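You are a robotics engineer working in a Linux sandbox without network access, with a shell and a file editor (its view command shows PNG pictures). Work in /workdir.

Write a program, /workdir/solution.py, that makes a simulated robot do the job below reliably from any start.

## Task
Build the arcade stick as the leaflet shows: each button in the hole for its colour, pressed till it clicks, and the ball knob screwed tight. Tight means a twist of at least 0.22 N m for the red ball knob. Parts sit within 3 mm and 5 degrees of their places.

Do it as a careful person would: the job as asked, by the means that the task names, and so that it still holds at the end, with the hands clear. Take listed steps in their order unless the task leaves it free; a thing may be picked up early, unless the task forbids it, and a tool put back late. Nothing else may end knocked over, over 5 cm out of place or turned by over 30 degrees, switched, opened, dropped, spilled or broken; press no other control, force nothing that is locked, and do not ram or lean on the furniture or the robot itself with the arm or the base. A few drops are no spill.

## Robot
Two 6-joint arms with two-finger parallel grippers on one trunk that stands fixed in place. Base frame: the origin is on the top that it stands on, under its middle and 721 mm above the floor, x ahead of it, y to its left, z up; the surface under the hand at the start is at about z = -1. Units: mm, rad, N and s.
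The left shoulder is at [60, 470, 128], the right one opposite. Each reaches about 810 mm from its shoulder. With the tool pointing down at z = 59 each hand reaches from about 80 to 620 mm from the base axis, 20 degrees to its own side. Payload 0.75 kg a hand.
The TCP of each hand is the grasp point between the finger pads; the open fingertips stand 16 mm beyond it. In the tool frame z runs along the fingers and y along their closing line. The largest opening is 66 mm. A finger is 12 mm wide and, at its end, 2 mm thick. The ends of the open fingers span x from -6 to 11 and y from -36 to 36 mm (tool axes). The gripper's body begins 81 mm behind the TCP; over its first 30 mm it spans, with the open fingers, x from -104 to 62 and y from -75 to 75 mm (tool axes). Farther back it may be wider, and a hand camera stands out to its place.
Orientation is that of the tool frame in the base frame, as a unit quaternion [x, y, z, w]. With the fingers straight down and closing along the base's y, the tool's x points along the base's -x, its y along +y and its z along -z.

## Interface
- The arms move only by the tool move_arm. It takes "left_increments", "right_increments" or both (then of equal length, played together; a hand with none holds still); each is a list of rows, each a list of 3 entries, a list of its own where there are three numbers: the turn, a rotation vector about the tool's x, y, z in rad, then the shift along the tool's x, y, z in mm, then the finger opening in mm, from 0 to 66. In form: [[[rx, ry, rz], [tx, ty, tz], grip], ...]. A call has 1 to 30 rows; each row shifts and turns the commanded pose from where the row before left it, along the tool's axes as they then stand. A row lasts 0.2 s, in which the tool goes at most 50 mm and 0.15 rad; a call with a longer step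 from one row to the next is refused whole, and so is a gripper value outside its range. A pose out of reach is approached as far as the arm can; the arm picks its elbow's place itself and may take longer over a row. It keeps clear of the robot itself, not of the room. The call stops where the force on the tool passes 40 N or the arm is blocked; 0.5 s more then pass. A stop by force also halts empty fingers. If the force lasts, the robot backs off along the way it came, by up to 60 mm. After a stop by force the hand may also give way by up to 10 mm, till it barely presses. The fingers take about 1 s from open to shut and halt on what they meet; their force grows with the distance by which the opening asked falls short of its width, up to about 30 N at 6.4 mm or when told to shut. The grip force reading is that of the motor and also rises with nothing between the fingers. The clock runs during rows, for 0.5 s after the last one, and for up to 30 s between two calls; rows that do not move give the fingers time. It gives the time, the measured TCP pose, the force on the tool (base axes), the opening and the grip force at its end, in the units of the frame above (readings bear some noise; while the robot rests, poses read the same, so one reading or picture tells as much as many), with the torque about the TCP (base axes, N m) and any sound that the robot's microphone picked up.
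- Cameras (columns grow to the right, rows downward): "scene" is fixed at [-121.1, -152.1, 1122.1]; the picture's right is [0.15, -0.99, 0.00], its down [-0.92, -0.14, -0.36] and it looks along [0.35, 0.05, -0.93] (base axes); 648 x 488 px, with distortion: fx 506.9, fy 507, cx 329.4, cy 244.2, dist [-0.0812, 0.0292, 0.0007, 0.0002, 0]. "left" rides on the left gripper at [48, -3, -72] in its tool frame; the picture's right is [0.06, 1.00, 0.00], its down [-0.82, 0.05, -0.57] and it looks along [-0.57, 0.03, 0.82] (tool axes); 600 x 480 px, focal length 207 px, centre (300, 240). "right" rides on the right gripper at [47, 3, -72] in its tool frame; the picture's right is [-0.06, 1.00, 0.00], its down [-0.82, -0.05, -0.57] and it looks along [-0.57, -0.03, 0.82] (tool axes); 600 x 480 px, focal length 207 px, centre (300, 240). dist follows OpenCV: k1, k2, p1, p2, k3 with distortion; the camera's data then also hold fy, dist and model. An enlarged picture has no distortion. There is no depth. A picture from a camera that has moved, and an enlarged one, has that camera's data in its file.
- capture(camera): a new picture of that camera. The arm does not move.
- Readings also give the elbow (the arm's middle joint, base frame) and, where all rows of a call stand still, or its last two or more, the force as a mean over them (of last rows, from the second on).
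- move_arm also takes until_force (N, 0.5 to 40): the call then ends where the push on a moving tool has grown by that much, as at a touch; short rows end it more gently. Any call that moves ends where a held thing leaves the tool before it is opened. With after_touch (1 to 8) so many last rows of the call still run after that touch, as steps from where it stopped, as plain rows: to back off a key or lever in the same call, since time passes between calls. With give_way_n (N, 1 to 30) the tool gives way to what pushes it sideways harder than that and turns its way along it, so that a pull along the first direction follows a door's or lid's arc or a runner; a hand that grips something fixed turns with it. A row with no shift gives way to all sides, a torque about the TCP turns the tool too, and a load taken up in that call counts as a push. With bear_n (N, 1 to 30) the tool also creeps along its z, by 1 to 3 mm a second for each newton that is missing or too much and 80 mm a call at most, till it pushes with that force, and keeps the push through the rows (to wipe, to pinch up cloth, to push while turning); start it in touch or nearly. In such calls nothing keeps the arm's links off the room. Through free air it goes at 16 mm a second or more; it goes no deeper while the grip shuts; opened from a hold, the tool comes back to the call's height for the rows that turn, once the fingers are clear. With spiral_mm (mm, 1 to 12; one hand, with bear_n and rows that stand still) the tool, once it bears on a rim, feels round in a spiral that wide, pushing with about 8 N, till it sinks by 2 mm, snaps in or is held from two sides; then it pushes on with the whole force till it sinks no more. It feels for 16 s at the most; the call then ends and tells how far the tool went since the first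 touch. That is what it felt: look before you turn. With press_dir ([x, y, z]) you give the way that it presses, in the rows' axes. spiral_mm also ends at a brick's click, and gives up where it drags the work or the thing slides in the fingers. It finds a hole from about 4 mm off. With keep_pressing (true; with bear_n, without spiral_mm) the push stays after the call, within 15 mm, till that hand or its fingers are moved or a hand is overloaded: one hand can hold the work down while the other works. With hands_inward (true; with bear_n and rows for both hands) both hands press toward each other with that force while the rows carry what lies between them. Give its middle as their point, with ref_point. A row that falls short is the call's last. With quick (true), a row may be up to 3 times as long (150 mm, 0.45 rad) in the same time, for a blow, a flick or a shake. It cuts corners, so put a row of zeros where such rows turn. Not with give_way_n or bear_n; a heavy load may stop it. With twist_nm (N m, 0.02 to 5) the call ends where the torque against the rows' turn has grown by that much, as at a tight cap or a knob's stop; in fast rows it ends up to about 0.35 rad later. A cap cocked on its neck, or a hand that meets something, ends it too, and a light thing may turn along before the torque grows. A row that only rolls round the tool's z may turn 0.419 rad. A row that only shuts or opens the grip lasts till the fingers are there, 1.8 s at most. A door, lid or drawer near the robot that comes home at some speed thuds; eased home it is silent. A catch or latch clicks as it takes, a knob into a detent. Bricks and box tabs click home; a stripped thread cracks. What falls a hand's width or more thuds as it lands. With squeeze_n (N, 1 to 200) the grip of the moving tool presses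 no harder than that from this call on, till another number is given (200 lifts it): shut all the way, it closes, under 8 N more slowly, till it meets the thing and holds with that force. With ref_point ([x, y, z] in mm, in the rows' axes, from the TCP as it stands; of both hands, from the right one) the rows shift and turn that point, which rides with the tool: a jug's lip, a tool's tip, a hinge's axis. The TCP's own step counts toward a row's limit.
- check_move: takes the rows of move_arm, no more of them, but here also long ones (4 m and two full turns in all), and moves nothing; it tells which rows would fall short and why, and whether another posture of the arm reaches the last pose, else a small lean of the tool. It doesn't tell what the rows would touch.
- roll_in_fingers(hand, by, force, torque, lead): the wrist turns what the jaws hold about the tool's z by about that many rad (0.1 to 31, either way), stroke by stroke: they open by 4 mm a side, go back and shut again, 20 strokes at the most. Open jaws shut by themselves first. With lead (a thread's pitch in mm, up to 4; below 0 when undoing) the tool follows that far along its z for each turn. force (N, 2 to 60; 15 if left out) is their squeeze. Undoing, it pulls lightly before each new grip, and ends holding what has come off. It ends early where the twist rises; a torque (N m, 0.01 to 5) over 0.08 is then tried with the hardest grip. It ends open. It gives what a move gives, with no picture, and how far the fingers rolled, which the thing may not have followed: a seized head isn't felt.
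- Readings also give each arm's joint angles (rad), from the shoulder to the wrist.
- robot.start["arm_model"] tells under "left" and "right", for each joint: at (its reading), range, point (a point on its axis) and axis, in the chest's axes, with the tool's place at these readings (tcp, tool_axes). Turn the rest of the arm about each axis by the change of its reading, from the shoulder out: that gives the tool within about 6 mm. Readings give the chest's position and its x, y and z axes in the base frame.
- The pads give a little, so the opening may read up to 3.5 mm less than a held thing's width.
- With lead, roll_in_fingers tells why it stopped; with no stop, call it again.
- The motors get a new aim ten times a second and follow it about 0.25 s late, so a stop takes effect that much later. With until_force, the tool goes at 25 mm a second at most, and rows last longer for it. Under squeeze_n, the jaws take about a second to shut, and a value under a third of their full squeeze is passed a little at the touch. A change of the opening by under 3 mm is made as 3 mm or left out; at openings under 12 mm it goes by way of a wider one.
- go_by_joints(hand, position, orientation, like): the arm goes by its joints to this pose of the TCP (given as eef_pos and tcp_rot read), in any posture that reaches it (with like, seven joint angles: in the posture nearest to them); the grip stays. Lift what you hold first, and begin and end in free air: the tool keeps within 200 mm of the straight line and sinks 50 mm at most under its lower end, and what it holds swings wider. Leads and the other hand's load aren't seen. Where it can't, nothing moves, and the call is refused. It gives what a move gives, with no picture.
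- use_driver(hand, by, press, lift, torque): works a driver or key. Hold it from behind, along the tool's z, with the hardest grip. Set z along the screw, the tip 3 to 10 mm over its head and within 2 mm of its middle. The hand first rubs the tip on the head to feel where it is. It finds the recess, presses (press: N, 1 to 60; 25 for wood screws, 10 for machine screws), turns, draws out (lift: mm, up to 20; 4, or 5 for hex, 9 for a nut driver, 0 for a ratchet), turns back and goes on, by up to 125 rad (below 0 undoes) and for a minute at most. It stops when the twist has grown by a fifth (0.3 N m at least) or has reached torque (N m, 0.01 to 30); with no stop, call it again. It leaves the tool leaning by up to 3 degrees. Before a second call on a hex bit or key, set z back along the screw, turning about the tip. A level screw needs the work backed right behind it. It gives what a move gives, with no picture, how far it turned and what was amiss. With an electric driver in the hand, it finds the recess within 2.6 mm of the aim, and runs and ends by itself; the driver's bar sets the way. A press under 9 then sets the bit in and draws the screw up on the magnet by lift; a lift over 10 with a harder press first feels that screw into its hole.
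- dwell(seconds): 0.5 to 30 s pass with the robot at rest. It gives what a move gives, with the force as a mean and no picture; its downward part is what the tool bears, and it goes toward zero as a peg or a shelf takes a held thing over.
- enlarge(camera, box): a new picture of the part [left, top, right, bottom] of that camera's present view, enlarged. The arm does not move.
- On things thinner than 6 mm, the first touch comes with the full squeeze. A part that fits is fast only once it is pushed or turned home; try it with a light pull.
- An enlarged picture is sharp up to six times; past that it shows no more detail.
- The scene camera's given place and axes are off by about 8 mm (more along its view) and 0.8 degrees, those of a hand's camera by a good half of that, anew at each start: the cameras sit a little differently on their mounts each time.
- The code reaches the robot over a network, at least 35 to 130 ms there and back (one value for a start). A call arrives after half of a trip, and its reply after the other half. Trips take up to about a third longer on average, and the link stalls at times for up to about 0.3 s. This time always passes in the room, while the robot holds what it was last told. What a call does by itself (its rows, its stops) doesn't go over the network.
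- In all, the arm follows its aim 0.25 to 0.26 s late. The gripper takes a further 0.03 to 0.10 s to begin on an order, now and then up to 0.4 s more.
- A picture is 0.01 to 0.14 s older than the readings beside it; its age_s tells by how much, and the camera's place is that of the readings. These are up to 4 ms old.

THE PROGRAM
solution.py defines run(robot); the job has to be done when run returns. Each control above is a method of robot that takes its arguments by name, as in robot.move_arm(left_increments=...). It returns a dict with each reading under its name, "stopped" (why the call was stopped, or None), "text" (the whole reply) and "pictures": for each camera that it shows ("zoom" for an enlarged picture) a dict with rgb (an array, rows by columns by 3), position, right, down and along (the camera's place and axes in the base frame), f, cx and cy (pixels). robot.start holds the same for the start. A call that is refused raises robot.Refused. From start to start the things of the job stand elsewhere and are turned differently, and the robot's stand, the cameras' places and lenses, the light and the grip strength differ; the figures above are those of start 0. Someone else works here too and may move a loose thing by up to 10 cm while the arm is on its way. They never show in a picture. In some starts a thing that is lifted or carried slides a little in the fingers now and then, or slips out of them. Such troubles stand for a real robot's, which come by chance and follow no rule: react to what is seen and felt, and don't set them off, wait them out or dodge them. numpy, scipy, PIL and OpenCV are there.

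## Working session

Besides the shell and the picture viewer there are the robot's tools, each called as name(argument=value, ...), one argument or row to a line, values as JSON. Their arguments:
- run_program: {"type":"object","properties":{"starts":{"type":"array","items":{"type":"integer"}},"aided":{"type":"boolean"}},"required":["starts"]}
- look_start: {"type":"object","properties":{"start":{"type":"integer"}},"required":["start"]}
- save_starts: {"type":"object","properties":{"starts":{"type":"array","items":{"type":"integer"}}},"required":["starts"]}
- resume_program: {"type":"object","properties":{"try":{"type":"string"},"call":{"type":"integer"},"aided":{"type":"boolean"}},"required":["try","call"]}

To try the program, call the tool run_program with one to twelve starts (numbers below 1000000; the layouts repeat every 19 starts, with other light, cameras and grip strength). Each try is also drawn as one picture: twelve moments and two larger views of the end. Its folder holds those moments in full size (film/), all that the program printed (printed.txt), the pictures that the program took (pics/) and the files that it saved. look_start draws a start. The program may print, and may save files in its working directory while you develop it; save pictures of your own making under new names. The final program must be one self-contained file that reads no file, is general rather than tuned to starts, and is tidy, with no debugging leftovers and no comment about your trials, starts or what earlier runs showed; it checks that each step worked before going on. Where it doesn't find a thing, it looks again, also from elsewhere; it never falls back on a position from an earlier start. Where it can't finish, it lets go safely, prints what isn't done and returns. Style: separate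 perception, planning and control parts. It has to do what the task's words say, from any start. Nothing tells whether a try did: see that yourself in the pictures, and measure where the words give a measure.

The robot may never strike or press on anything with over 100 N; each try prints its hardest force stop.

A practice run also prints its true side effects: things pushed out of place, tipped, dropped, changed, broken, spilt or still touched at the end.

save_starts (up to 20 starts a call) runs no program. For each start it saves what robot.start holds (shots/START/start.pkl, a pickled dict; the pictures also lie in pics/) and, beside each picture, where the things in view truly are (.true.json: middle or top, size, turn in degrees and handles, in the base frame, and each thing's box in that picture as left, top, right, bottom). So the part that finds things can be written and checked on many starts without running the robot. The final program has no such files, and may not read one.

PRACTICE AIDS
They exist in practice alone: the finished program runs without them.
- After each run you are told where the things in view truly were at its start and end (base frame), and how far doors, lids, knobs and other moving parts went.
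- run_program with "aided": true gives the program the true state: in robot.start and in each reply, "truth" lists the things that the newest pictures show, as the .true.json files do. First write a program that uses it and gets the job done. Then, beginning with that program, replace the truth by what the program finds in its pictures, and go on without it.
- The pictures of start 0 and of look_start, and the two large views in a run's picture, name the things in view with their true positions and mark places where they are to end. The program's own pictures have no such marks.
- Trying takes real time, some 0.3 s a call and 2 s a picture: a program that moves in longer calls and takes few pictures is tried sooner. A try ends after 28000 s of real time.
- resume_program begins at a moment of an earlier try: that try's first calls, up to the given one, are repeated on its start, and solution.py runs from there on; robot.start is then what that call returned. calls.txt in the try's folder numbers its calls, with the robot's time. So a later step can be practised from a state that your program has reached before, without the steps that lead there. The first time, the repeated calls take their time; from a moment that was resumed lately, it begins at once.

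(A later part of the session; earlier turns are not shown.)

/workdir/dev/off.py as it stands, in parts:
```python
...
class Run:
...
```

run_program(
  starts=[19,22,24,25,26,27,30,31,32,33,34,35],
  aided=true,
)

```text
start 19: the program ran to its end; ended at 446 s after 324 calls; force stops 0; side effects: none; picture: runs/025_start19/film.png
truly, at the start (base frame, mm): arcade stick case middle [302.0, 5.0, 43.0], turned -71.0 degrees; wrist rest middle [321.0, 312.0, 14.0], turned -79.0 degrees; dust washer middle [260.0, 252.0, 15.0], turned -79.0 degrees; shaft sleeve middle [250.0, 304.0, 21.0], turned -79.0 degrees; small white button middle [172.0, 260.0, 22.0], turned -79.0 degrees; small black button middle [154.0, 350.0, 22.0], turned -79.0 degrees; small black button middle [180.0, 216.0, 22.0], turned -79.0 degrees; small white button middle [163.0, 305.0, 22.0], turned -79.0 degrees; large red button middle [344.0, -356.0, 22.0], turned -79.0 degrees; large yellow button middle [250.0, -251.0, 22.0], turned -79.0 degrees; large blue button middle [404.0, -283.0, 22.0], turned -79.0 degrees; large green button middle [273.0, -370.0, 22.0], turned -79.0 degrees; large blue button middle [321.0, -237.0, 22.0], turned -79.0 degrees; large green button middle [392.0, -223.0, 22.0], turned -79.0 degrees; large red button middle [261.0, -310.0, 22.0], turned -79.0 degrees; large yellow button middle [333.0, -296.0, 22.0], turned -79.0 degrees
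truly, at the end (base frame, mm): arcade stick case middle [302.0, 5.0, 43.0], turned -71.0 degrees; wrist rest middle [321.0, 312.0, 14.0], turned -79.0 degrees; dust washer middle [260.0, 252.0, 15.0], turned -79.0 degrees; shaft sleeve middle [250.0, 304.0, 21.0], turned -79.0 degrees; small white button middle [218.0, 314.0, 22.0], turned -66.0 degrees; small black button middle [154.0, 350.0, 22.0], turned -79.0 degrees; small black button middle [377.0, 3.0, 41.0], turned -19.0 degrees; small white button middle [365.0, 38.0, 41.0], turned -66.0 degrees; large red button middle [344.0, -356.0, 22.0], turned -79.0 degrees; large yellow button middle [250.0, -251.0, 22.0], turned -79.0 degrees; large blue button middle [404.0, -283.0, 22.0], turned -79.0 degrees; large green button middle [273.0, -370.0, 22.0], turned -79.0 degrees; large blue button middle [321.0, -237.0, 22.0], turned -79.0 degrees; large green button middle [392.0, -223.0, 22.0], turned -79.0 degrees; large red button middle [261.0, -310.0, 22.0], turned -79.0 degrees; large yellow button middle [333.0, -296.0, 22.0], turned -79.0 degrees
small white button: it is not where it was seen
small black button: the left arm was stopped on its way
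small black button: the left hand met something on its way down
small black button: the left hand met something on its way down
small black button: the left hand met something on its way down
small black button: the left hand met something on its way down
small black button: the left hand met something on its way down
small black button: the left hand met something on its way down
small black button: the left hand met something on its way down
Stopped: gave up on the small black button.
Not done: small black button, small white button, large red button, large yellow button, large blue button, large green button, large blue button, large green button, large red button, large yellow button, wrist rest, dust washer, shaft sleeve, ball knob
calls 325 sim 445.6 real 496 cpu 76

start 22: the program ran to its end; ended at 855 s after 691 calls; force stops 0; side effects: none; picture: runs/025_start22/film.png
truly, at the start (base frame, mm): arcade stick case middle [285.0, -60.0, 43.0], turned -82.0 degrees; wrist rest middle [327.0, 250.0, 12.0], turned -86.0 degrees; dust washer middle [256.0, 195.0, 13.0], turned -86.0 degrees; shaft sleeve middle [252.0, 249.0, 19.0], turned -86.0 degrees; small white button middle [164.0, 214.0, 21.0], turned -86.0 degrees; small black button middle [157.0, 310.0, 21.0], turned -86.0 degrees; small black button middle [167.0, 166.0, 21.0], turned -86.0 degrees; small white button middle [161.0, 262.0, 21.0], turned -86.0 degrees; large red button middle [358.0, -408.0, 21.0], turned -79.0 degrees; large yellow button middle [255.0, -301.0, 21.0], turned -79.0 degrees; large blue button middle [426.0, -332.0, 21.0], turned -79.0 degrees; large green button middle [278.0, -423.0, 21.0], turned -79.0 degrees; large blue button middle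 [334.0, -286.0, 21.0], turned -79.0 degrees; large green button middle [414.0, -271.0, 21.0], turned -79.0 degrees; large red button middle [266.0, -362.0, 21.0], turned -79.0 degrees; large yellow button middle [346.0, -347.0, 21.0], turned -79.0 degrees
truly, at the end (base frame, mm): arcade stick case middle [285.0, -60.0, 43.0], turned -82.0 degrees; wrist rest middle [216.0, -115.0, 52.0], turned -83.0 degrees; dust washer middle [273.0, 31.0, 46.0], turned -36.0 degrees; shaft sleeve middle [272.0, 31.0, 63.0], turned -72.0 degrees; small white button middle [357.0, -38.0, 41.0], turned -78.0 degrees; small black button middle [367.0, -118.0, 41.0], turned -122.0 degrees; small black button middle [362.0, -78.0, 41.0], turned -97.0 degrees; small white button middle [372.0, -157.0, 41.0], turned -91.0 degrees; large red button middle [276.0, -128.0, 41.0], turned -85.0 degrees; large yellow button middle [314.0, -80.0, 41.0], turned -63.0 degrees; large blue button middle [253.0, -46.0, 41.0], turned -105.0 degrees; large green button middle [270.0, -86.0, 41.0], turned -1.0 degrees; large blue button middle [319.0, -122.0, 41.0], turned -90.0 degrees; large green button middle [319.0, -164.0, 41.0], turned -88.0 degrees; large red button middle [296.0, -40.0, 41.0], turned -66.0 degrees; large yellow button middle [275.0, -170.0, 41.0], turned -89.0 degrees
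The arcade stick is built.
calls 692 sim 855.0 real 1189 cpu 38

start 24: the program ran to its end; ended at 821 s after 660 calls; force stops 0; side effects: none; picture: runs/025_start24/film.png
truly, at the start (base frame, mm): arcade stick case middle [309.0, -46.0, 39.0], turned -62.0 degrees; wrist rest middle [343.0, 284.0, 9.0], turned -82.0 degrees; dust washer middle [275.0, 224.0, 10.0], turned -82.0 degrees; shaft sleeve middle [268.0, 280.0, 16.0], turned -82.0 degrees; small white button middle [181.0, 239.0, 17.0], turned -82.0 degrees; small black button middle [169.0, 335.0, 17.0], turned -82.0 degrees; small black button middle [188.0, 191.0, 17.0], turned -82.0 degrees; small white button middle [175.0, 287.0, 17.0], turned -82.0 degrees; large red button middle [394.0, -395.0, 17.0], turned -76.0 degrees; large yellow button middle [291.0, -295.0, 17.0], turned -76.0 degrees; large blue button middle [452.0, -318.0, 17.0], turned -76.0 degrees; large green button middle [321.0, -414.0, 17.0], turned -76.0 degrees; large blue button middle [364.0, -277.0, 17.0], turned -76.0 degrees; large green button middle [437.0, -258.0, 17.0], turned -76.0 degrees; large red button middle [306.0, -354.0, 17.0], turned -76.0 degrees; large yellow button middle [379.0, -336.0, 17.0], turned -76.0 degrees
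truly, at the end (base frame, mm): arcade stick case middle [309.0, -46.0, 39.0], turned -62.0 degrees; wrist rest middle [262.0, -122.0, 49.0], turned -63.0 degrees; dust washer middle [266.0, 37.0, 43.0], turned -69.0 degrees; shaft sleeve middle [266.0, 36.0, 60.0], turned -72.0 degrees; small white button middle [370.0, -1.0, 38.0], turned -57.0 degrees; small black button middle [388.0, -36.0, 38.0], turned -178.0 degrees; small black button middle [407.0, -72.0, 38.0], turned -105.0 degrees; small white button middle [426.0, -108.0, 38.0], turned -106.0 degrees; large red button middle [324.0, -113.0, 38.0], turned -66.0 degrees; large yellow button middle [343.0, -55.0, 38.0], turned -38.0 degrees; large blue button middle [274.0, -44.0, 38.0], turned -83.0 degrees; large green button middle [304.0, -76.0, 38.0], turned -140.0 degrees; large blue button middle [363.0, -93.0, 38.0], turned -67.0 degrees; large green button middle [377.0, -133.0, 38.0], turned -69.0 degrees; large red button middle [313.0, -23.0, 38.0], turned -101.0 degrees; large yellow button middle [338.0, -154.0, 38.0], turned -70.0 degrees
small black button: it is not where it was seen
The arcade stick is built.
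calls 661 sim 820.7 real 1104 cpu 42

start 25: the program ran to its end; ended at 786 s after 554 calls; force stops 0; side effects: none; picture: runs/025_start25/film.png
truly, at the start (base frame, mm): arcade stick case middle [261.0, 31.0, 36.0], turned -114.0 degrees; wrist rest middle [396.0, 338.0, 6.0], turned -98.0 degrees; dust washer middle [318.0, 301.0, 7.0], turned -98.0 degrees; shaft sleeve middle [326.0, 353.0, 13.0], turned -98.0 degrees; small white button middle [237.0, 338.0, 15.0], turned -98.0 degrees; small black button middle [250.0, 429.0, 15.0], turned -98.0 degrees; small black button middle [230.0, 293.0, 15.0], turned -98.0 degrees; small white button middle [244.0, 384.0, 15.0], turned -98.0 degrees; large red button middle [172.0, -293.0, 15.0], turned -100.0 degrees; large yellow button middle [121.0, -166.0, 15.0], turned -100.0 degrees; large blue button middle [254.0, -249.0, 15.0], turned -100.0 degrees; large green button middle [100.0, -280.0, 15.0], turned -100.0 degrees; large blue button middle [193.0, -179.0, 15.0], turned -100.0 degrees; large green button middle [265.0, -192.0, 15.0], turned -100.0 degrees; large red button middle [111.0, -223.0, 15.0], turned -100.0 degrees; large yellow button middle [183.0, -236.0, 15.0], turned -100.0 degrees
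truly, at the end (base frame, mm): arcade stick case middle [261.0, 31.0, 36.0], turned -114.0 degrees; wrist rest middle [179.0, 19.0, 49.0], turned 179.0 degrees; dust washer middle [318.0, 301.0, 7.0], turned -98.0 degrees; shaft sleeve middle [326.0, 353.0, 13.0], turned -98.0 degrees; small white button middle [331.0, 13.0, 34.0], turned -90.0 degrees; small black button middle [316.0, -22.0, 34.0], turned -97.0 degrees; small black button middle [300.0, -57.0, 34.0], turned -144.0 degrees; small white button middle [285.0, -92.0, 34.0], turned -100.0 degrees; large red button middle [220.0, -20.0, 34.0], turned -59.0 degrees; large yellow button middle [275.0, 0.0, 34.0], turned -96.0 degrees; large blue button middle [242.0, 58.0, 34.0], turned -59.0 degrees; large green button middle [236.0, 17.0, 34.0], turned -60.0 degrees; large blue button middle [259.0, -37.0, 34.0], turned -131.0 degrees; large green button middle [238.0, -71.0, 34.0], turned -108.0 degrees; large red button middle [281.0, 42.0, 34.0], turned -114.0 degrees; large yellow button middle [199.0, -54.0, 34.0], turned -162.0 degrees
small black button: it is not where it was seen
wrist rest: it is not where it was seen
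wrist rest: it was not found
wrist rest: it was not found
wrist rest: it was not found
wrist rest: it was not found
wrist rest: it was not found
wrist rest: it is not where it was seen
 531, in fit_outline
    found = [find_edges(view, shape, pose @ back, reach) for view in views]
             ~~~~~~~~~~^^^^^^^^^^^^^^^^^^^^^^^^^^^^^^^^^
  File "solution.py", line 488, in find_edges
    shown = (depth > 15) & (sample(view.clear, pixels[None])[0] > 0)
                            ~~~~~~^^^^^^^^^^^^^^^^^^^^^^^^^^
  File "solution.py", line 460, in sample
    return cv2.remap(image, pixels, None, cv2.INTER_LINEAR, borderMode=cv2.BORDER_REPLICATE)
           ~~~~~~~~~^^^^^^^^^^^^^^^^^^^^^^^^^^^^^^^^^^^^^^^^^^^^^^^^^^^^^^^^^^^^^^^^^^^^^^^^
cv2.error: OpenCV(4.12.0) /io/opencv/modules/imgproc/src/imgwarp.cpp:1703: error: (-215:Assertion failed) !_map1.empty() in function 'remap'


calls 555 sim 786.2 real 970 cpu 144

start 26: the program ran to its end; ended at 842 s after 700 calls; force stops 0; side effects: none; picture: runs/025_start26/film.png
truly, at the start (base frame, mm): arcade stick case middle [298.0, 32.0, 42.0], turned -71.0 degrees; wrist rest middle [383.0, 313.0, 13.0], turned -85.0 degrees; dust washer middle [315.0, 259.0, 14.0], turned -85.0 degrees; shaft sleeve middle [311.0, 312.0, 20.0], turned -85.0 degrees; small white button middle [227.0, 276.0, 21.0], turned -85.0 degrees; small black button middle [219.0, 368.0, 21.0], turned -85.0 degrees; small black button middle [231.0, 230.0, 21.0], turned -85.0 degrees; small white button middle [223.0, 322.0, 21.0], turned -85.0 degrees; large red button middle [334.0, -351.0, 21.0], turned -85.0 degrees; large yellow button middle [249.0, -244.0, 21.0], turned -85.0 degrees; large blue button middle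 [405.0, -287.0, 21.0], turned -85.0 degrees; large green button middle [259.0, -358.0, 21.0], turned -85.0 degrees; large blue button middle [324.0, -237.0, 21.0], turned -85.0 degrees; large green button middle [400.0, -230.0, 21.0], turned -85.0 degrees; large red button middle [254.0, -301.0, 21.0], turned -85.0 degrees; large yellow button middle [329.0, -294.0, 21.0], turned -85.0 degrees
truly, at the end (base frame, mm): arcade stick case middle [298.0, 32.0, 42.0], turned -71.0 degrees; wrist rest middle [243.0, -32.0, 51.0], turned -71.0 degrees; dust washer middle [270.0, 116.0, 46.0], turned -76.0 degrees; shaft sleeve middle [269.0, 116.0, 62.0], turned -74.0 degrees; small white button middle [362.0, 66.0, 41.0], turned -59.0 degrees; small black button middle [386.0, -7.0, 41.0], turned -108.0 degrees; small black button middle [374.0, 30.0, 41.0], turned -65.0 degrees; small white button middle [399.0, -43.0, 41.0], turned -95.0 degrees; large red button middle [302.0, -33.0, 41.0], turned -97.0 degrees; large yellow button middle [329.0, 18.0, 41.0], turned -68.0 degrees; large blue button middle [265.0, 39.0, 41.0], turned -130.0 degrees; large green button middle [289.0, 5.0, 41.0], turned -169.0 degrees; large blue button middle [342.0, -20.0, 41.0], turned -88.0 degrees; large green button middle [350.0, -60.0, 41.0], turned -95.0 degrees; large red button middle [305.0, 53.0, 41.0], turned 180.0 degrees; large yellow button middle [310.0, -73.0, 41.0], turned -99.0 degrees
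The arcade stick is built.
calls 701 sim 841.9 real 1153 cpu 37

start 27: the program ran to its end; ended at 965 s after 778 calls; force stops 0; side effects: none; picture: runs/025_start27/film.png
truly, at the start (base frame, mm): arcade stick case middle [330.0, -7.0, 35.0], turned -78.0 degrees; wrist rest middle [381.0, 260.0, 6.0], turned -86.0 degrees; dust washer middle [315.0, 208.0, 7.0], turned -86.0 degrees; shaft sleeve middle [311.0, 260.0, 13.0], turned -86.0 degrees; small white button middle [229.0, 226.0, 14.0], turned -86.0 degrees; small black button middle [222.0, 316.0, 14.0], turned -86.0 degrees; small black button middle [232.0, 182.0, 14.0], turned -86.0 degrees; small white button middle [226.0, 271.0, 14.0], turned -86.0 degrees; large red button middle [383.0, -403.0, 15.0], turned -79.0 degrees; large yellow button middle [292.0, -295.0, 15.0], turned -79.0 degrees; large blue button middle [440.0, -330.0, 15.0], turned -79.0 degrees; large green button middle [315.0, -415.0, 15.0], turned -79.0 degrees; large blue button middle [361.0, -283.0, 15.0], turned -79.0 degrees; large green button middle [429.0, -270.0, 15.0], turned -79.0 degrees; large red button middle [304.0, -355.0, 15.0], turned -79.0 degrees; large yellow button middle [372.0, -343.0, 15.0], turned -79.0 degrees
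truly, at the end (base frame, mm): arcade stick case middle [329.0, -6.0, 35.0], turned -79.0 degrees; wrist rest middle [267.0, -61.0, 44.0], turned -79.0 degrees; dust washer middle [312.0, 79.0, 38.0], turned -90.0 degrees; shaft sleeve middle [312.0, 79.0, 54.0], turned -79.0 degrees; small white button middle [395.0, 19.0, 33.0], turned -65.0 degrees; small black button middle [409.0, -54.0, 33.0], turned -79.0 degrees; small black button middle [402.0, -18.0, 33.0], turned -62.0 degrees; small white button middle [417.0, -91.0, 33.0], turned -82.0 degrees; large red button middle [325.0, -69.0, 33.0], turned -86.0 degrees; large yellow button middle [357.0, -23.0, 33.0], turned -70.0 degrees; large blue button middle [298.0, 5.0, 33.0], turned -107.0 degrees; large green button middle [317.0, -31.0, 33.0], turned -144.0 degrees; large blue button middle [365.0, -61.0, 33.0], turned -59.0 degrees; large green button middle [367.0, -101.0, 33.0], turned -78.0 degrees; large red button middle [338.0, 14.0, 33.0], turned -67.0 degrees; large yellow button middle [327.0, -109.0, 33.0], turned -89.0 degrees
large green button: it is not where it was seen
The arcade stick is built.
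calls 779 sim 965.4 real 1327 cpu 39

start 30: the program ran to its end; ended at 945 s after 602 calls; force stops 0; side effects: none; picture: runs/025_start30/film.png
truly, at the start (base frame, mm): arcade stick case middle [224.0, 53.0, 41.0], turned -89.0 degrees; wrist rest middle [395.0, 308.0, 11.0], turned -110.0 degrees; dust washer middle [309.0, 287.0, 12.0], turned -110.0 degrees; shaft sleeve middle [327.0, 338.0, 18.0], turned -110.0 degrees; small white button middle [235.0, 341.0, 19.0], turned -110.0 degrees; small black button middle [267.0, 429.0, 19.0], turned -110.0 degrees; small black button middle [219.0, 297.0, 19.0], turned -110.0 degrees; small white button middle [251.0, 385.0, 19.0], turned -110.0 degrees; large red button middle [133.0, -290.0, 19.0], turned -103.0 degrees; large yellow button middle [91.0, -156.0, 19.0], turned -103.0 degrees; large blue button middle [215.0, -248.0, 19.0], turned -103.0 degrees; large green button middle [64.0, -274.0, 19.0], turned -103.0 degrees; large blue button middle [160.0, -173.0, 19.0], turned -103.0 degrees; large green button middle [229.0, -189.0, 19.0], turned -103.0 degrees; large red button middle [77.0, -215.0, 19.0], turned -103.0 degrees; large yellow button middle [146.0, -231.0, 19.0], turned -103.0 degrees
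truly, at the end (base frame, mm): arcade stick case middle [224.0, 53.0, 41.0], turned -89.0 degrees; wrist rest middle [154.0, 7.0, 55.0], turned 180.0 degrees; dust washer middle [309.0, 287.0, 12.0], turned -110.0 degrees; shaft sleeve middle [327.0, 338.0, 18.0], turned -110.0 degrees; small white button middle [296.0, 67.0, 39.0], turned -103.0 degrees; small black button middle [298.0, -11.0, 39.0], turned -103.0 degrees; small black button middle [297.0, 28.0, 39.0], turned -84.0 degrees; small white button middle [299.0, -51.0, 39.0], turned -61.0 degrees; large red button middle [208.0, -12.0, 39.0], turned -119.0 degrees; large yellow button middle [250.0, 30.0, 39.0], turned -58.0 degrees; large blue button middle [194.0, 70.0, 39.0], turned -142.0 degrees; large green button middle [207.0, 29.0, 39.0], turned -59.0 degrees; large blue button middle [251.0, -11.0, 39.0], turned -98.0 degrees; large green button middle [246.0, -52.0, 39.0], turned -116.0 degrees; large red button middle [240.0, 75.0, 51.0], turned -120.0 degrees; large yellow button middle [203.0, -53.0, 39.0], turned -143.0 degrees
large red button: the left hand met something on its way down
wrist rest: it is not where it was seen
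wrist rest: it was not found
wrist rest: it was not found
wrist rest: it was not found
wrist rest: it was not found
wrist rest: it was not found
wrist rest: it was not found
wrist rest: it was not found
Stopped: gave up on the wrist rest.
Not done: wrist rest, dust washer, shaft sleeve, ball knob
calls 603 sim 945.1 real 1164 cpu 183

start 31: the program ran to its end; ended at 832 s after 691 calls; force stops 0; side effects: none; picture: runs/025_start31/film.png
truly, at the start (base frame, mm): arcade stick case middle [280.0, -25.0, 40.0], turned -80.0 degrees; wrist rest middle [397.0, 300.0, 10.0], turned -89.0 degrees; dust washer middle [325.0, 251.0, 11.0], turned -89.0 degrees; shaft sleeve middle [324.0, 304.0, 17.0], turned -89.0 degrees; small white button middle [238.0, 275.0, 19.0], turned -89.0 degrees; small black button middle [236.0, 367.0, 19.0], turned -89.0 degrees; small black button middle [239.0, 228.0, 19.0], turned -89.0 degrees; small white button middle [237.0, 321.0, 19.0], turned -89.0 degrees; large red button middle [312.0, -360.0, 19.0], turned -90.0 degrees; large yellow button middle [242.0, -246.0, 19.0], turned -90.0 degrees; large blue button middle [382.0, -303.0, 19.0], turned -90.0 degrees; large green button middle [242.0, -360.0, 19.0], turned -90.0 degrees; large blue button middle [312.0, -246.0, 19.0], turned -90.0 degrees; large green button middle [382.0, -246.0, 19.0], turned -90.0 degrees; large red button middle [242.0, -303.0, 19.0], turned -90.0 degrees; large yellow button middle [312.0, -303.0, 19.0], turned -90.0 degrees
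truly, at the end (base frame, mm): arcade stick case middle [280.0, -25.0, 40.0], turned -80.0 degrees; wrist rest middle [215.0, -80.0, 49.0], turned 100.0 degrees; dust washer middle [265.0, 63.0, 43.0], turned -31.0 degrees; shaft sleeve middle [265.0, 63.0, 60.0], turned -84.0 degrees; small white button middle [348.0, -2.0, 38.0], turned -70.0 degrees; small black button middle [361.0, -78.0, 38.0], turned -132.0 degrees; small black button middle [355.0, -40.0, 38.0], turned -84.0 degrees; small white button middle [368.0, -116.0, 38.0], turned -117.0 degrees; large red button middle [273.0, -91.0, 38.0], turned -93.0 degrees; large yellow button middle [308.0, -44.0, 38.0], turned -81.0 degrees; large blue button middle [248.0, -13.0, 38.0], turned -108.0 degrees; large green button middle [266.0, -51.0, 38.0], turned -7.0 degrees; large blue button middle [315.0, -84.0, 38.0], turned -105.0 degrees; large green button middle [316.0, -125.0, 38.0], turned -101.0 degrees; large red button middle [290.0, -6.0, 38.0], turned -90.0 degrees; large yellow button middle [274.0, -132.0, 38.0], turned -116.0 degrees
large green button: it is not where it was seen
large green button: it is not where it was seen
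The arcade stick is built.
calls 692 sim 831.8 real 1175 cpu 43

start 32: the program ran to its end; ended at 935 s after 741 calls; force stops 0; side effects: none; picture: runs/025_start32/film.png
truly, at the start (base frame, mm): arcade stick case middle [287.0, -3.0, 35.0], turned -87.0 degrees; wrist rest middle [354.0, 302.0, 7.0], turned -90.0 degrees; dust washer middle [284.0, 255.0, 8.0], turned -90.0 degrees; shaft sleeve middle [284.0, 306.0, 14.0], turned -90.0 degrees; small white button middle [200.0, 278.0, 15.0], turned -90.0 degrees; small black button middle [200.0, 367.0, 15.0], turned -90.0 degrees; small black button middle [201.0, 233.0, 15.0], turned -90.0 degrees; small white button middle [200.0, 323.0, 15.0], turned -90.0 degrees; large red button middle [329.0, -350.0, 15.0], turned -86.0 degrees; large yellow button middle [241.0, -243.0, 15.0], turned -86.0 degrees; large blue button middle [404.0, -287.0, 15.0], turned -86.0 degrees; large green button middle [250.0, -356.0, 15.0], turned -86.0 degrees; large blue button middle [320.0, -237.0, 15.0], turned -86.0 degrees; large green button middle [399.0, -231.0, 15.0], turned -86.0 degrees; large red button middle [246.0, -299.0, 15.0], turned -86.0 degrees; large yellow button middle [325.0, -293.0, 15.0], turned -86.0 degrees
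truly, at the end (base frame, mm): arcade stick case middle [287.0, -3.0, 35.0], turned -87.0 degrees; wrist rest middle [219.0, -49.0, 44.0], turned -87.0 degrees; dust washer middle [282.0, 83.0, 39.0], turned -105.0 degrees; shaft sleeve middle [282.0, 82.0, 54.0], turned -78.0 degrees; small white button middle [355.0, 12.0, 35.0], turned -91.0 degrees; small black button middle [359.0, -62.0, 34.0], turned 164.0 degrees; small black button middle [357.0, -25.0, 34.0], turned -14.0 degrees; small white button middle [361.0, -100.0, 34.0], turned -106.0 degrees; large red button middle [274.0, -65.0, 34.0], turned -98.0 degrees; large yellow button middle [313.0, -24.0, 34.0], turned -87.0 degrees; large blue button middle [258.0, 12.0, 34.0], turned -116.0 degrees; large green button middle [272.0, -26.0, 34.0], turned -13.0 degrees; large blue button middle [315.0, -63.0, 34.0], turned -100.0 degrees; large green button middle [311.0, -102.0, 34.0], turned -76.0 degrees; large red button middle [299.0, 14.0, 34.0], turned -86.0 degrees; large yellow button middle [270.0, -105.0, 34.0], turned -110.0 degrees
small black button: a pose is out of the left arm's reach
The arcade stick is built.
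calls 742 sim 935.1 real 1279 cpu 36

start 33: the program ran to its end; ended at 854 s after 709 calls; force stops 0; side effects: none; picture: runs/025_start33/film.png
truly, at the start (base frame, mm): arcade stick case middle [348.0, -17.0, 43.0], turned -80.0 degrees; wrist rest middle [375.0, 304.0, 11.0], turned -77.0 degrees; dust washer middle [309.0, 235.0, 12.0], turned -77.0 degrees; shaft sleeve middle [296.0, 292.0, 18.0], turned -77.0 degrees; small white button middle [211.0, 241.0, 20.0], turned -77.0 degrees; small black button middle [188.0, 340.0, 20.0], turned -77.0 degrees; small black button middle [222.0, 192.0, 20.0], turned -77.0 degrees; small white button middle [200.0, 290.0, 20.0], turned -77.0 degrees; large red button middle [388.0, -394.0, 20.0], turned -83.0 degrees; large yellow button middle [295.0, -283.0, 20.0], turned -83.0 degrees; large blue button middle [460.0, -325.0, 20.0], turned -83.0 degrees; large green button middle [309.0, -403.0, 20.0], turned -83.0 degrees; large blue button middle [374.0, -274.0, 20.0], turned -83.0 degrees; large green button middle [453.0, -265.0, 20.0], turned -83.0 degrees; large red button middle [302.0, -343.0, 20.0], turned -83.0 degrees; large yellow button middle [381.0, -334.0, 20.0], turned -83.0 degrees
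truly, at the end (base frame, mm): arcade stick case middle [348.0, -17.0, 43.0], turned -80.0 degrees; wrist rest middle [277.0, -78.0, 53.0], turned -80.0 degrees; dust washer middle [331.0, 78.0, 46.0], turned -21.0 degrees; shaft sleeve middle [330.0, 78.0, 64.0], turned -56.0 degrees; small white button middle [422.0, 9.0, 41.0], turned -63.0 degrees; small black button middle [437.0, -75.0, 41.0], turned -69.0 degrees; small black button middle [430.0, -32.0, 41.0], turned -39.0 degrees; small white button middle [445.0, -115.0, 41.0], turned -97.0 degrees; large red button middle [341.0, -89.0, 41.0], turned -93.0 degrees; large yellow button middle [379.0, -37.0, 41.0], turned -67.0 degrees; large blue button middle [313.0, -4.0, 41.0], turned -111.0 degrees; large green button middle [333.0, -45.0, 41.0], turned -81.0 degrees; large blue button middle [387.0, -81.0, 41.0], turned -95.0 degrees; large green button middle [389.0, -126.0, 41.0], turned -94.0 degrees; large red button middle [359.0, 4.0, 41.0], turned -73.0 degrees; large yellow button middle [343.0, -134.0, 41.0], turned -96.0 degrees
The arcade stick is built.
calls 710 sim 854.2 real 1182 cpu 38

start 34: the program ran to its end; ended at 835 s after 701 calls; force stops 0; side effects: none; picture: runs/025_start34/film.png
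truly, at the start (base frame, mm): arcade stick case middle [257.0, -11.0, 37.0], turned -92.0 degrees; wrist rest middle [347.0, 291.0, 8.0], turned -83.0 degrees; dust washer middle [284.0, 236.0, 9.0], turned -83.0 degrees; shaft sleeve middle [277.0, 287.0, 15.0], turned -83.0 degrees; small white button middle [198.0, 249.0, 16.0], turned -83.0 degrees; small black button middle [186.0, 337.0, 16.0], turned -83.0 degrees; small black button middle [204.0, 205.0, 16.0], turned -83.0 degrees; small white button middle [192.0, 293.0, 16.0], turned -83.0 degrees; large red button middle [314.0, -380.0, 17.0], turned -83.0 degrees; large yellow button middle [227.0, -268.0, 17.0], turned -83.0 degrees; large blue button middle [380.0, -311.0, 17.0], turned -83.0 degrees; large green button middle [241.0, -389.0, 17.0], turned -83.0 degrees; large blue button middle [300.0, -259.0, 17.0], turned -83.0 degrees; large green button middle [373.0, -251.0, 17.0], turned -83.0 degrees; large red button middle [234.0, -329.0, 17.0], turned -83.0 degrees; large yellow button middle [307.0, -320.0, 17.0], turned -83.0 degrees
truly, at the end (base frame, mm): arcade stick case middle [256.0, -10.0, 37.0], turned -92.0 degrees; wrist rest middle [185.0, -49.0, 45.0], turned 88.0 degrees; dust washer middle [259.0, 76.0, 40.0], turned -71.0 degrees; shaft sleeve middle [259.0, 75.0, 56.0], turned -81.0 degrees; small white button middle [325.0, -1.0, 35.0], turned -67.0 degrees; small black button middle [323.0, -75.0, 35.0], turned -70.0 degrees; small black button middle [324.0, -38.0, 35.0], turned 47.0 degrees; small white button middle [322.0, -112.0, 35.0], turned -114.0 degrees; large red button middle [238.0, -70.0, 35.0], turned -104.0 degrees; large yellow button middle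 [280.0, -33.0, 35.0], turned -82.0 degrees; large blue button middle [229.0, 8.0, 35.0], turned -119.0 degrees; large green button middle [239.0, -31.0, 35.0], turned 1.0 degrees; large blue button middle [278.0, -72.0, 35.0], turned -73.0 degrees; large green button middle [272.0, -110.0, 35.0], turned -98.0 degrees; large red button middle [270.0, 7.0, 35.0], turned -75.0 degrees; large yellow button middle [231.0, -109.0, 35.0], turned -109.0 degrees
The arcade stick is built.
calls 702 sim 835.0 real 1221 cpu 36

start 35: the program ran to its end; ended at 809 s after 661 calls; force stops 0; side effects: none; picture: runs/025_start35/film.png
truly, at the start (base frame, mm): arcade stick case middle [274.0, -11.0, 38.0], turned -64.0 degrees; wrist rest middle [289.0, 339.0, 10.0], turned -55.0 degrees; dust washer middle [259.0, 260.0, 11.0], turned -55.0 degrees; shaft sleeve middle [229.0, 302.0, 16.0], turned -55.0 degrees; small white button middle [175.0, 231.0, 18.0], turned -55.0 degrees; small black button middle [123.0, 305.0, 18.0], turned -55.0 degrees; small black button middle [201.0, 194.0, 18.0], turned -55.0 degrees; small white button middle [149.0, 268.0, 18.0], turned -55.0 degrees; large red button middle [360.0, -358.0, 19.0], turned -76.0 degrees; large yellow button middle [258.0, -258.0, 19.0], turned -76.0 degrees; large blue button middle [417.0, -281.0, 19.0], turned -76.0 degrees; large green button middle [288.0, -376.0, 19.0], turned -76.0 degrees; large blue button middle [330.0, -240.0, 19.0], turned -76.0 degrees; large green button middle [402.0, -222.0, 19.0], turned -76.0 degrees; large red button middle [273.0, -317.0, 19.0], turned -76.0 degrees; large yellow button middle [345.0, -299.0, 19.0], turned -76.0 degrees
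truly, at the end (base frame, mm): arcade stick case middle [274.0, -11.0, 38.0], turned -64.0 degrees; wrist rest middle [230.0, -80.0, 47.0], turned -64.0 degrees; dust washer middle [236.0, 67.0, 42.0], turned -46.0 degrees; shaft sleeve middle [236.0, 67.0, 58.0], turned -46.0 degrees; small white button middle [381.0, -71.0, 37.0], turned -70.0 degrees; small black button middle [365.0, -38.0, 37.0], turned -104.0 degrees; small black button middle [348.0, -4.0, 38.0], turned -49.0 degrees; small white button middle [332.0, 30.0, 37.0], turned -36.0 degrees; large red button middle [279.0, 10.0, 37.0], turned -50.0 degrees; large yellow button middle [306.0, -20.0, 37.0], turned -51.0 degrees; large blue button middle [242.0, -8.0, 37.0], turned -84.0 degrees; large green button middle [269.0, -38.0, 37.0], turned -153.0 degrees; large blue button middle [324.0, -56.0, 37.0], turned -68.0 degrees; large green button middle [336.0, -94.0, 37.0], turned -78.0 degrees; large red button middle [286.0, -74.0, 37.0], turned -81.0 degrees; large yellow button middle [299.0, -112.0, 37.0], turned -80.0 degrees
The arcade stick is built.
calls 662 sim 808.8 real 1137 cpu 35
```

```bash
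cd /workdir/dev; W=200 ./lg 025_start19 0 999 'STEP|SETBACK|STOPPED|parts|take|scene' | head -40; echo; W=160 ./lg 025_start19 125 185
```

```text
46 scene [304.9,5.14,44.16,0,0,-1.25] 0.9525249842857708 [15,-13.8]
46 === STEP 0 small white button ck 46
48 parts 48 [('dust washer',264,253,7,1.0),('small black',181,215,-2,0.95),('small white',176,261,6,0.92),('shaft sleeve',255,304,6,0.71)]
50 parts 50 [('small white',175,261,6,1.0),('dust washer',264,250,7,1.0),('shaft sleeve',254,304,6,1.0),('ball knob',244,355,5,1.0),('small black',155,350,-2,0.96),('small white',167,306,6,0.95),('wri
50 take left [175,260.8,5.8] heading -81.2 lean 0.0
53 SETBACK it is not where it was seen
58 parts 58 [('small white',167,307,6,1.0),('small white',223,316,6,1.0),('shaft sleeve',255,305,6,1.0),('dust washer',264,253,12,0.89),('small black',184,215,-1,0.8)]
58 take left [167.1,306.6,6.1] heading -66.8 lean 0.0
82 === STEP 1 small black button ck 82
82 take left [184.4,214.6,-1.1] heading -84.0 lean 0.0
117 === STEP 2 small black button ck 117
117 take left [154.8,349.8,-1.7] heading 38.3 lean 0.2
121 STOPPED stopped in row 1 (left hand): the arm was blocked (arm near the robot's body); the commanded pose is now the measured one
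122 SETBACK the left arm was stopped on its way
127 parts 127 [('small white',223,315,6,1.0),('dust washer',267,249,6,1.0),('shaft sleeve',255,304,6,1.0),('ball knob',246,355,4,1.0),('wrist rest',326,312,6,0.94),('small black',159,350,-1,0.92)]
127 take left [159.2,350,-0.7] heading 39.6 lean 0.2
151 SETBACK the left hand met something on its way down
156 parts 156 [('small white',223,315,6,1.0),('shaft sleeve',255,304,6,1.0),('ball knob',246,355,4,1.0),('dust washer',267,250,7,0.96),('wrist rest',326,313,6,0.94),('small black',159,350,-1,0.91)]
156 take left [158.8,350,-0.6] heading 39.5 lean 0.2
179 SETBACK the left hand met something on its way down
184 parts 184 [('dust washer',267,250,7,1.0),('shaft sleeve',255,304,6,1.0),('ball knob',246,356,4,1.0),('small white',223,315,6,0.96),('wrist rest',326,313,6,0.96),('small black',159,350,-0,0.92)]
184 take left [158.9,350.3,-0.2] heading 39.6 lean 0.2
207 SETBACK the left hand met something on its way down
212 parts 212 [('dust washer',267,249,7,1.0),('shaft sleeve',255,304,6,1.0),('ball knob',246,355,4,1.0),('small white',222,315,6,0.96),('wrist rest',326,312,6,0.94),('small black',159,350,-1,0.94)]
212 take left [158.8,349.9,-0.5] heading 39.4 lean 0.2
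236 SETBACK the left hand met something on its way down
241 parts 241 [('small white',223,315,6,1.0),('shaft sleeve',255,304,6,1.0),('ball knob',246,355,4,1.0),('wrist rest',326,313,6,0.94),('dust washer',267,249,6,0.92),('small black',159,350,-1,0.91)]
241 take left [158.8,350,-0.5] heading 39.5 lean 0.2
264 SETBACK the left hand met something on its way down
269 parts 269 [('dust washer',264,252,12,1.0),('shaft sleeve',255,304,6,1.0),('ball knob',246,355,4,1.0),('small white',222,315,6,0.96),('wrist rest',326,313,6,0.94),('small black',159,350,-1,0.91)]
269 take left [158.6,350,-0.5] heading 39.4 lean 0.2
293 SETBACK the left hand met something on its way down
298 parts 298 [('shaft sleeve',255,304,6,1.0),('ball knob',246,355,4,1.0),('small white',222,315,6,0.96),('wrist rest',326,312,6,0.96),('dust washer',267,249,6,0.92),('small black',159,350,-0,0.91)]
298 take left [158.8,350,-0.4] heading 39.5 lean 0.2
321 SETBACK the left hand met something on its way down
321 SETBACK gave up on the small black button

125 open 47.7 47.5 0.0  
126 move l [159,326,191] err [-0.9,-0.9,0.8] F [-2,2,-3]  
127 parts 127 [('small white',223,315,6,1.0),('dust washer',267,249,6,1.0),('shaft sleeve',255,304,6,1.0),('ball knob',246,355,4,1.0),('wrist rest',326,312,6,0.
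127 take left [159.2,350,-0.7] heading 39.6 lean 0.2
129 move l [159,346,95] err [-0.7,-4.9,24] F [1,-0,3]  
130 loose 130 0.96 d [-0.1,1.1,6] over board -0.9
131 move l [159,347,110] err [-0.2,-4.3,23.6] F [-0,-2,2]  
132 down 6.0 err [2.8,-0,61.9] F [-1,-0,2]  
133 down 6.2 err [1.9,1.6,57.3] F [1,1,4]  
134 down 5.7 err [-0.1,1.8,51.6] F [0,2,3]  
135 down 5.7 err [-0.7,1.5,46.3] F [-1,1,4]  
136 down 5.8 err [-0.4,0.2,40.5] F [-1,1,3]  
137 down 5.8 err [-0.1,2.4,36.7] F [-0,-0,2]  
138 down 6.1 err [-0.1,2.4,36.6] F [-0,-1,3]  
139 down 6.1 err [-0.1,2.4,36.6] F [1,-0,2]  
140 down 6.1 err [-0.1,2.4,36.6] F [0,-1,3]  
141 down 6.1 err [-0.1,2.3,36.6] F [0,-0,3]  
142 down 6.1 err [-0.1,2.3,36.6] F [1,0,3]  
143 down 6.1 err [-0.1,2.3,36.6] F [0,-1,2]  
144 down 6.1 err [-0.1,2.3,36.6] F [0,-0,2]  
145 down 6.1 err [-0.1,2.3,36.6] F [0,-1,2]  
146 down 6.1 err [-0.1,2.3,36.6] F [-0,0,3]  
147 down 6.1 err [-0.1,2.3,36.6] F [1,-1,3]  
148 down 6.1 err [-0.1,2.3,36.6] F [-0,-1,3]  
149 down 6.1 err [-0.1,2.3,36.6] F [1,0,2]  
150 down 6.1 err [-0.1,2.3,36.6] F [0,-1,2]  
151 down 6.1 err [-0.1,2.3,36.6] F [1,-0,2]  
151 SETBACK the left hand met something on its way down
153 open 40.3 40.7 0.2  
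154 open 47.7 47.5 0.1  
155 move l [166,332,190] err [1,0.2,0.1] F [-3,2,-4]  
156 parts 156 [('small white',223,315,6,1.0),('shaft sleeve',255,304,6,1.0),('ball knob',246,355,4,1.0),('dust washer',267,250,7,0.96),('wrist rest',326,313,6,0
156 take left [158.8,350,-0.6] heading 39.5 lean 0.2
158 move l [159,348,101] err [-0.6,-2.5,30.4] F [0,1,3]  
159 loose 159 0.92 d [0.4,1.1,5.7] over board -1.0
160 down 6.3 err [5.3,-0.1,49.8] F [-1,-1,3]  
161 down 6.2 err [1.9,3.1,43.7] F [1,-1,3]  
162 down 6.2 err [-0.1,2,37.8] F [0,1,4]  
163 down 6.3 err [-0.2,2.3,37.5] F [-0,-0,3]  
164 down 6.3 err [-0.2,2.3,37.5] F [-0,1,2]  
165 down 6.3 err [-0.2,2.3,37.5] F [-0,1,3]  
166 down 6.3 err [-0.2,2.3,37.5] F [1,1,3]  
167 down 6.3 err [-0.2,2.3,37.5] F [-0,-0,3]  
168 down 6.3 err [-0.2,2.3,37.5] F [-0,-0,2]  
169 down 6.3 err [-0.2,2.3,37.5] F [0,-0,2]  
170 down 6.3 err [-0.2,2.3,37.5] F [0,0,2]  
171 down 6.3 err [-0.2,2.3,37.5] F [0,-1,2]  
172 down 6.3 err [-0.2,2.3,37.5] F [0,-0,3]  
173 down 6.3 err [-0.2,2.3,37.5] F [0,-1,2]  
174 down 6.3 err [-0.1,2.3,37.5] F [-0,-1,2]  
175 down 6.3 err [-0.1,2.3,37.5] F [1,-0,3]  
176 down 6.3 err [-0.1,2.3,37.5] F [0,0,4]  
177 down 6.3 err [-0.1,2.3,37.5] F [0,1,2]  
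178 down 6.3 err [-0.1,2.3,37.5] F [-0,0,3]  
179 down 6.3 err [-0.1,2.3,37.5] F [-0,-0,3]  
179 SETBACK the left hand met something on its way down
181 open 40.3 40.7 0.2  
182 open 47.7 47.5 0.0  
183 move l [165,333,191] err [0.2,0.8,0.7] F [-2,2,-3]  
184 parts 184 [('dust washer',267,250,7,1.0),('shaft sleeve',255,304,6,1.0),('ball knob',246,356,4,1.0),('small white',223,315,6,0.96),('wrist rest',326,313,6,0
184 take left [158.9,350.3,-0.2] heading 39.6 lean 0.2
```

View /workdir/runs/025_start19/film.png

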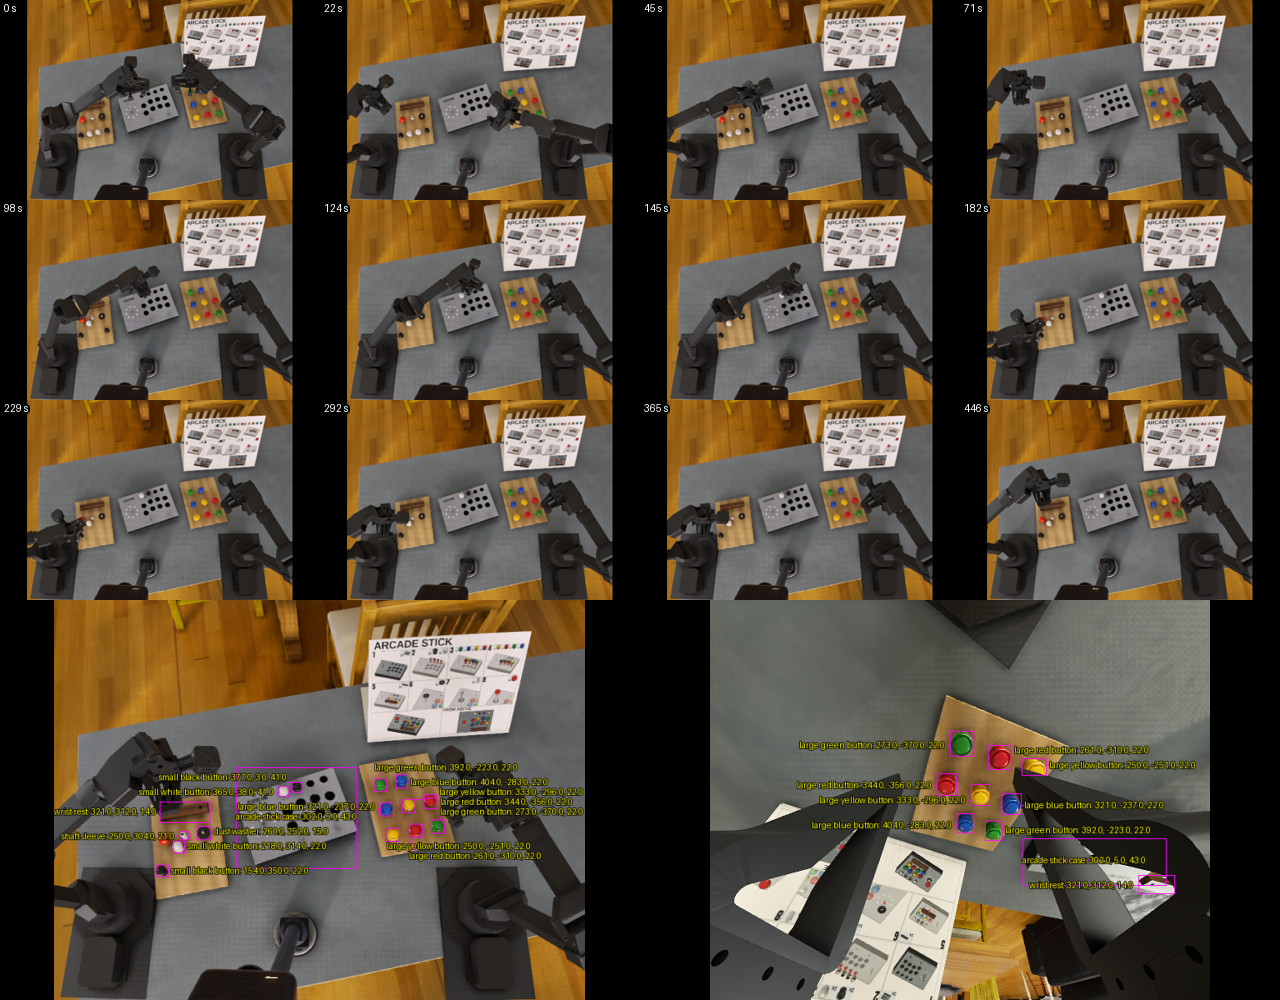

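```bash
cd /workdir/dev && python3 - <<'E'
from off import *
r=Run('025_start19')
for i in (119,121,129,138):
    c=r.calls[i]; print(i,c[0],{k:v for k,v in c[2].items() if not k.startswith(('left','right','chest','text','pict','truth'))}); print(c[2]['text'][:500].replace('\n',' | ')); print(c[2]['left_joint angles'])
E
grep -n "check_move" -r old *.py | head; W=250 ./lg 025_start25 0 999 'STEP 12|SETBACK|STOPPED|wrist|take.*lean' | tail -22; W=250 ./lg 025_start32 0 999 | grep -B12 -A8 "out of the left"
```

```text
119 move_arm {'stopped': None, 'time_s': 153.8}
time_s: 153.8 | left_eef_pos: [149.3, 353.7, 68.3] | left_tcp_rot: [-0.347, 0.934, 0.041, 0.076] | left_force: [-1.5, -1.2, 2.9] | left_mean force: [-1.0, -0.22, 3.16] | left_torque: [0.19, 0.15, 0.06] | left_opening: 40.7 | left_grasp_force: 0.0 | left_joint angles: [1.131, -0.536, 0.0, 2.635, -0.175, 1.119, 1.925] | left_elbow: [17.1, 562.0, 416.0] | right_eef_pos: [251.4, -385.1, 205.2] | right_tcp_rot: [-0.281, 0.96, -0.012, 0.001] | right_force: [4.0, 2.3, 2.4] | right_mean force: [3.95, 2.38, 1.72] | right_torque: [0
[1.131, -0.536, 0.0, 2.635, -0.175, 1.119, 1.925]
121 move_arm {'stopped': "stopped in row 1 (left hand): the arm was blocked (arm near the robot's body); the commanded pose is now the measured one", 'time_s': 154.6, 'stops so far': 1, 'stopped in row 1 (left hand)': "the arm was blocked (arm near the robot's body); the commanded pose is now the measured one"}
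time_s: 154.6 | left_eef_pos: [148.9, 353.6, 68.2] | left_tcp_rot: [-0.347, 0.934, 0.041, 0.074] | left_force: [-0.4, 0.7, -0.9] | left_torque: [-0.04, -0.06, 0.02] | left_opening: 40.7 | left_grasp_force: 0.0 | left_joint angles: [1.129, -0.536, 0.0, 2.635, -0.171, 1.119, 1.922] | left_elbow: [16.0, 561.9, 416.1] | left hand out of reach, approached as far as the arm can: row 1 (row 1: the arm would meet the robot's body; short by 7.0 mm and 0.0 rad) | right_eef_pos: [251.5, -385.4, 205.2] | right_tcp_rot: [-0.282, 
[1.129, -0.536, 0.0, 2.635, -0.171, 1.119, 1.922]
129 move_arm {'stopped': None, 'time_s': 176.2, 'stops so far': 1}
time_s: 176.2 | left_eef_pos: [152.8, 349.6, 92.7] | left_tcp_rot: [-0.176, 0.982, 0.035, 0.066] | left_force: [0.8, -0.4, 3.0] | left_torque: [0.18, 0.09, 0.03] | left_opening: 40.7 | left_grasp_force: 0.1 | left_joint angles: [1.105, -0.599, 0.0, 2.578, -0.155, 1.197, 1.518] | left_elbow: [6.1, 577.1, 408.9] | left hand out of reach, approached as far as the arm can: row 17 (row 17: the arm would meet the robot's body; short by 6.0 mm and 0.122 rad) | right_eef_pos: [251.5, -385.5, 205.2] | right_tcp_rot: [-0.282, 
[1.105, -0.599, 0.0, 2.578, -0.155, 1.197, 1.518]
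138 move_arm {'stopped': None, 'time_s': 185.2, 'stops so far': 1}
time_s: 185.2 | left_eef_pos: [153.3, 358.3, 79.3] | left_tcp_rot: [-0.363, 0.929, 0.028, 0.07] | left_force: [-0.1, -1.3, 3.1] | left_torque: [0.21, 0.07, -0.02] | left_opening: 40.7 | left_grasp_force: 0.0 | left_joint angles: [1.077, -0.593, 0.0, 2.623, -0.161, 1.155, 1.89] | left_elbow: [3.9, 573.9, 410.1] | left hand out of reach, approached as far as the arm can: row 2 (row 2: the arm would meet the robot's body; short by 6.0 mm and 0.0 rad) | right_eef_pos: [251.5, -385.5, 205.2] | right_tcp_rot: [-0.282, 0.95
[1.077, -0.593, 0.0, 2.623, -0.161, 1.155, 1.89]
108 take left [291.7,349.3,-2.8] heading -37.5 lean 0.2
132 take left [241.2,378.9,-1.8] heading -86.7 lean 0.2
171 take right [104.6,-223.7,-3.1] heading 89.7 lean 0.0
208 take right [116.3,-166.7,-2] heading 59.5 lean 0.0
234 take right [187.6,-180.6,-2.9] heading 86.2 lean 0.0
258 take right [259.8,-194.6,-2.7] heading 74.0 lean 0.0
283 take right [248.6,-252,-2.4] heading 79.1 lean 0.0
309 take right [93.3,-280.1,-2.7] heading 80.0 lean 0.0
332 take right [162.4,-295.9,-9.7] heading 69.5 lean 0.0
354 take right [177,-237.9,-1.9] heading 83.2 lean 0.0
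377 === STEP 12 wrist rest ck 377
377 take left [395.5,334.6,-1.1] heading 82.2 lean 0.0
399 take right [178.4,16.7,36.6] heading 0.0 lean 0.0
403 SETBACK it is not where it was seen
428 SETBACK it was not found
453 SETBACK it was not found
478 SETBACK it was not found
503 SETBACK it was not found
528 SETBACK it was not found
544 parts 544 [('shaft sleeve',323,352,-2,1.0),('dust washer',316,300,4,0.91),('wrist rest',179,12,38,0.74)]
544 take right [179.1,12.3,37.7] heading -10.4 lean 0.0
548 SETBACK it is not where it was seen
86 loose 86 0.94 d [3.7,3.7,6.9] over board -1.4
87 move l [204,235,53] err [0.6,0.1,0.1] F [-1,-1,3]  
88 down 5.9 err [-0.2,0.7,10.4] F [1,0,3]  
89 down 5.2 err [-0,0.4,5.8] F [-0,-1,3]  
90 down 5.8 err [-0.2,0.6,-0.1] F [-0,-1,4]  
91 open 0.0 24.1 33.5  
92 move l [204,234,67] err [0.2,-0.6,-0.9] F [1,-0,-4]  
93 held 93 0.92 waist [3.1,0,11.3] tilt [0.3,-0.3] open 24.1
94 move l [363,-24,91] err [1.4,-1.4,-0.7] F [-6,9,-2] foot [1.5,-1.6,19.2] 
95 held 95 1.0 waist [3.2,0,11.5] tilt [1.8,-0.4] open 24.1
96 case 96 (287,263,[-0.1,0.4,0.2,-0.2,-0,-3.3])
97 down 5.5 err [-0.6,2.2,-3.8] F [7,-12,5] foot [-0.6,2.2,-1.3] 
97 SETBACK a pose is out of the left arm's reach
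99 open 0.0 24.1 32.7 foot [-0.7,2.2,-1.3] 
100 move l [366,-19,91] err [2.6,1.6,-1.5] F [-5,8,-1] foot [2.5,1.7,18.5] 
101 held 101 0.98 waist [3,0,11.2] tilt [1.2,-0.4] open 24.1
102 case 102 (345,323,[-0.1,-0.1,0.1,-0.7,1.4,-0.5])
103 down 5.4 err [0.4,4.7,-3.4] F [8,-11,5] foot [0.4,4.7,-0.9] 
104 move l [364,-20,88] err [0.5,0.1,-1.1] F [0,0,-3] foot [0.4,0.1,16.4] 
105 down 6.9 err [-0.4,0.1,8.9] F [9,-13,1] foot [-0.4,0.1,11.4] 
106 down 8.9 err [-0.7,0.2,-1.2] F [9,-12,1] foot [-0.7,0.2,1.3] 
```

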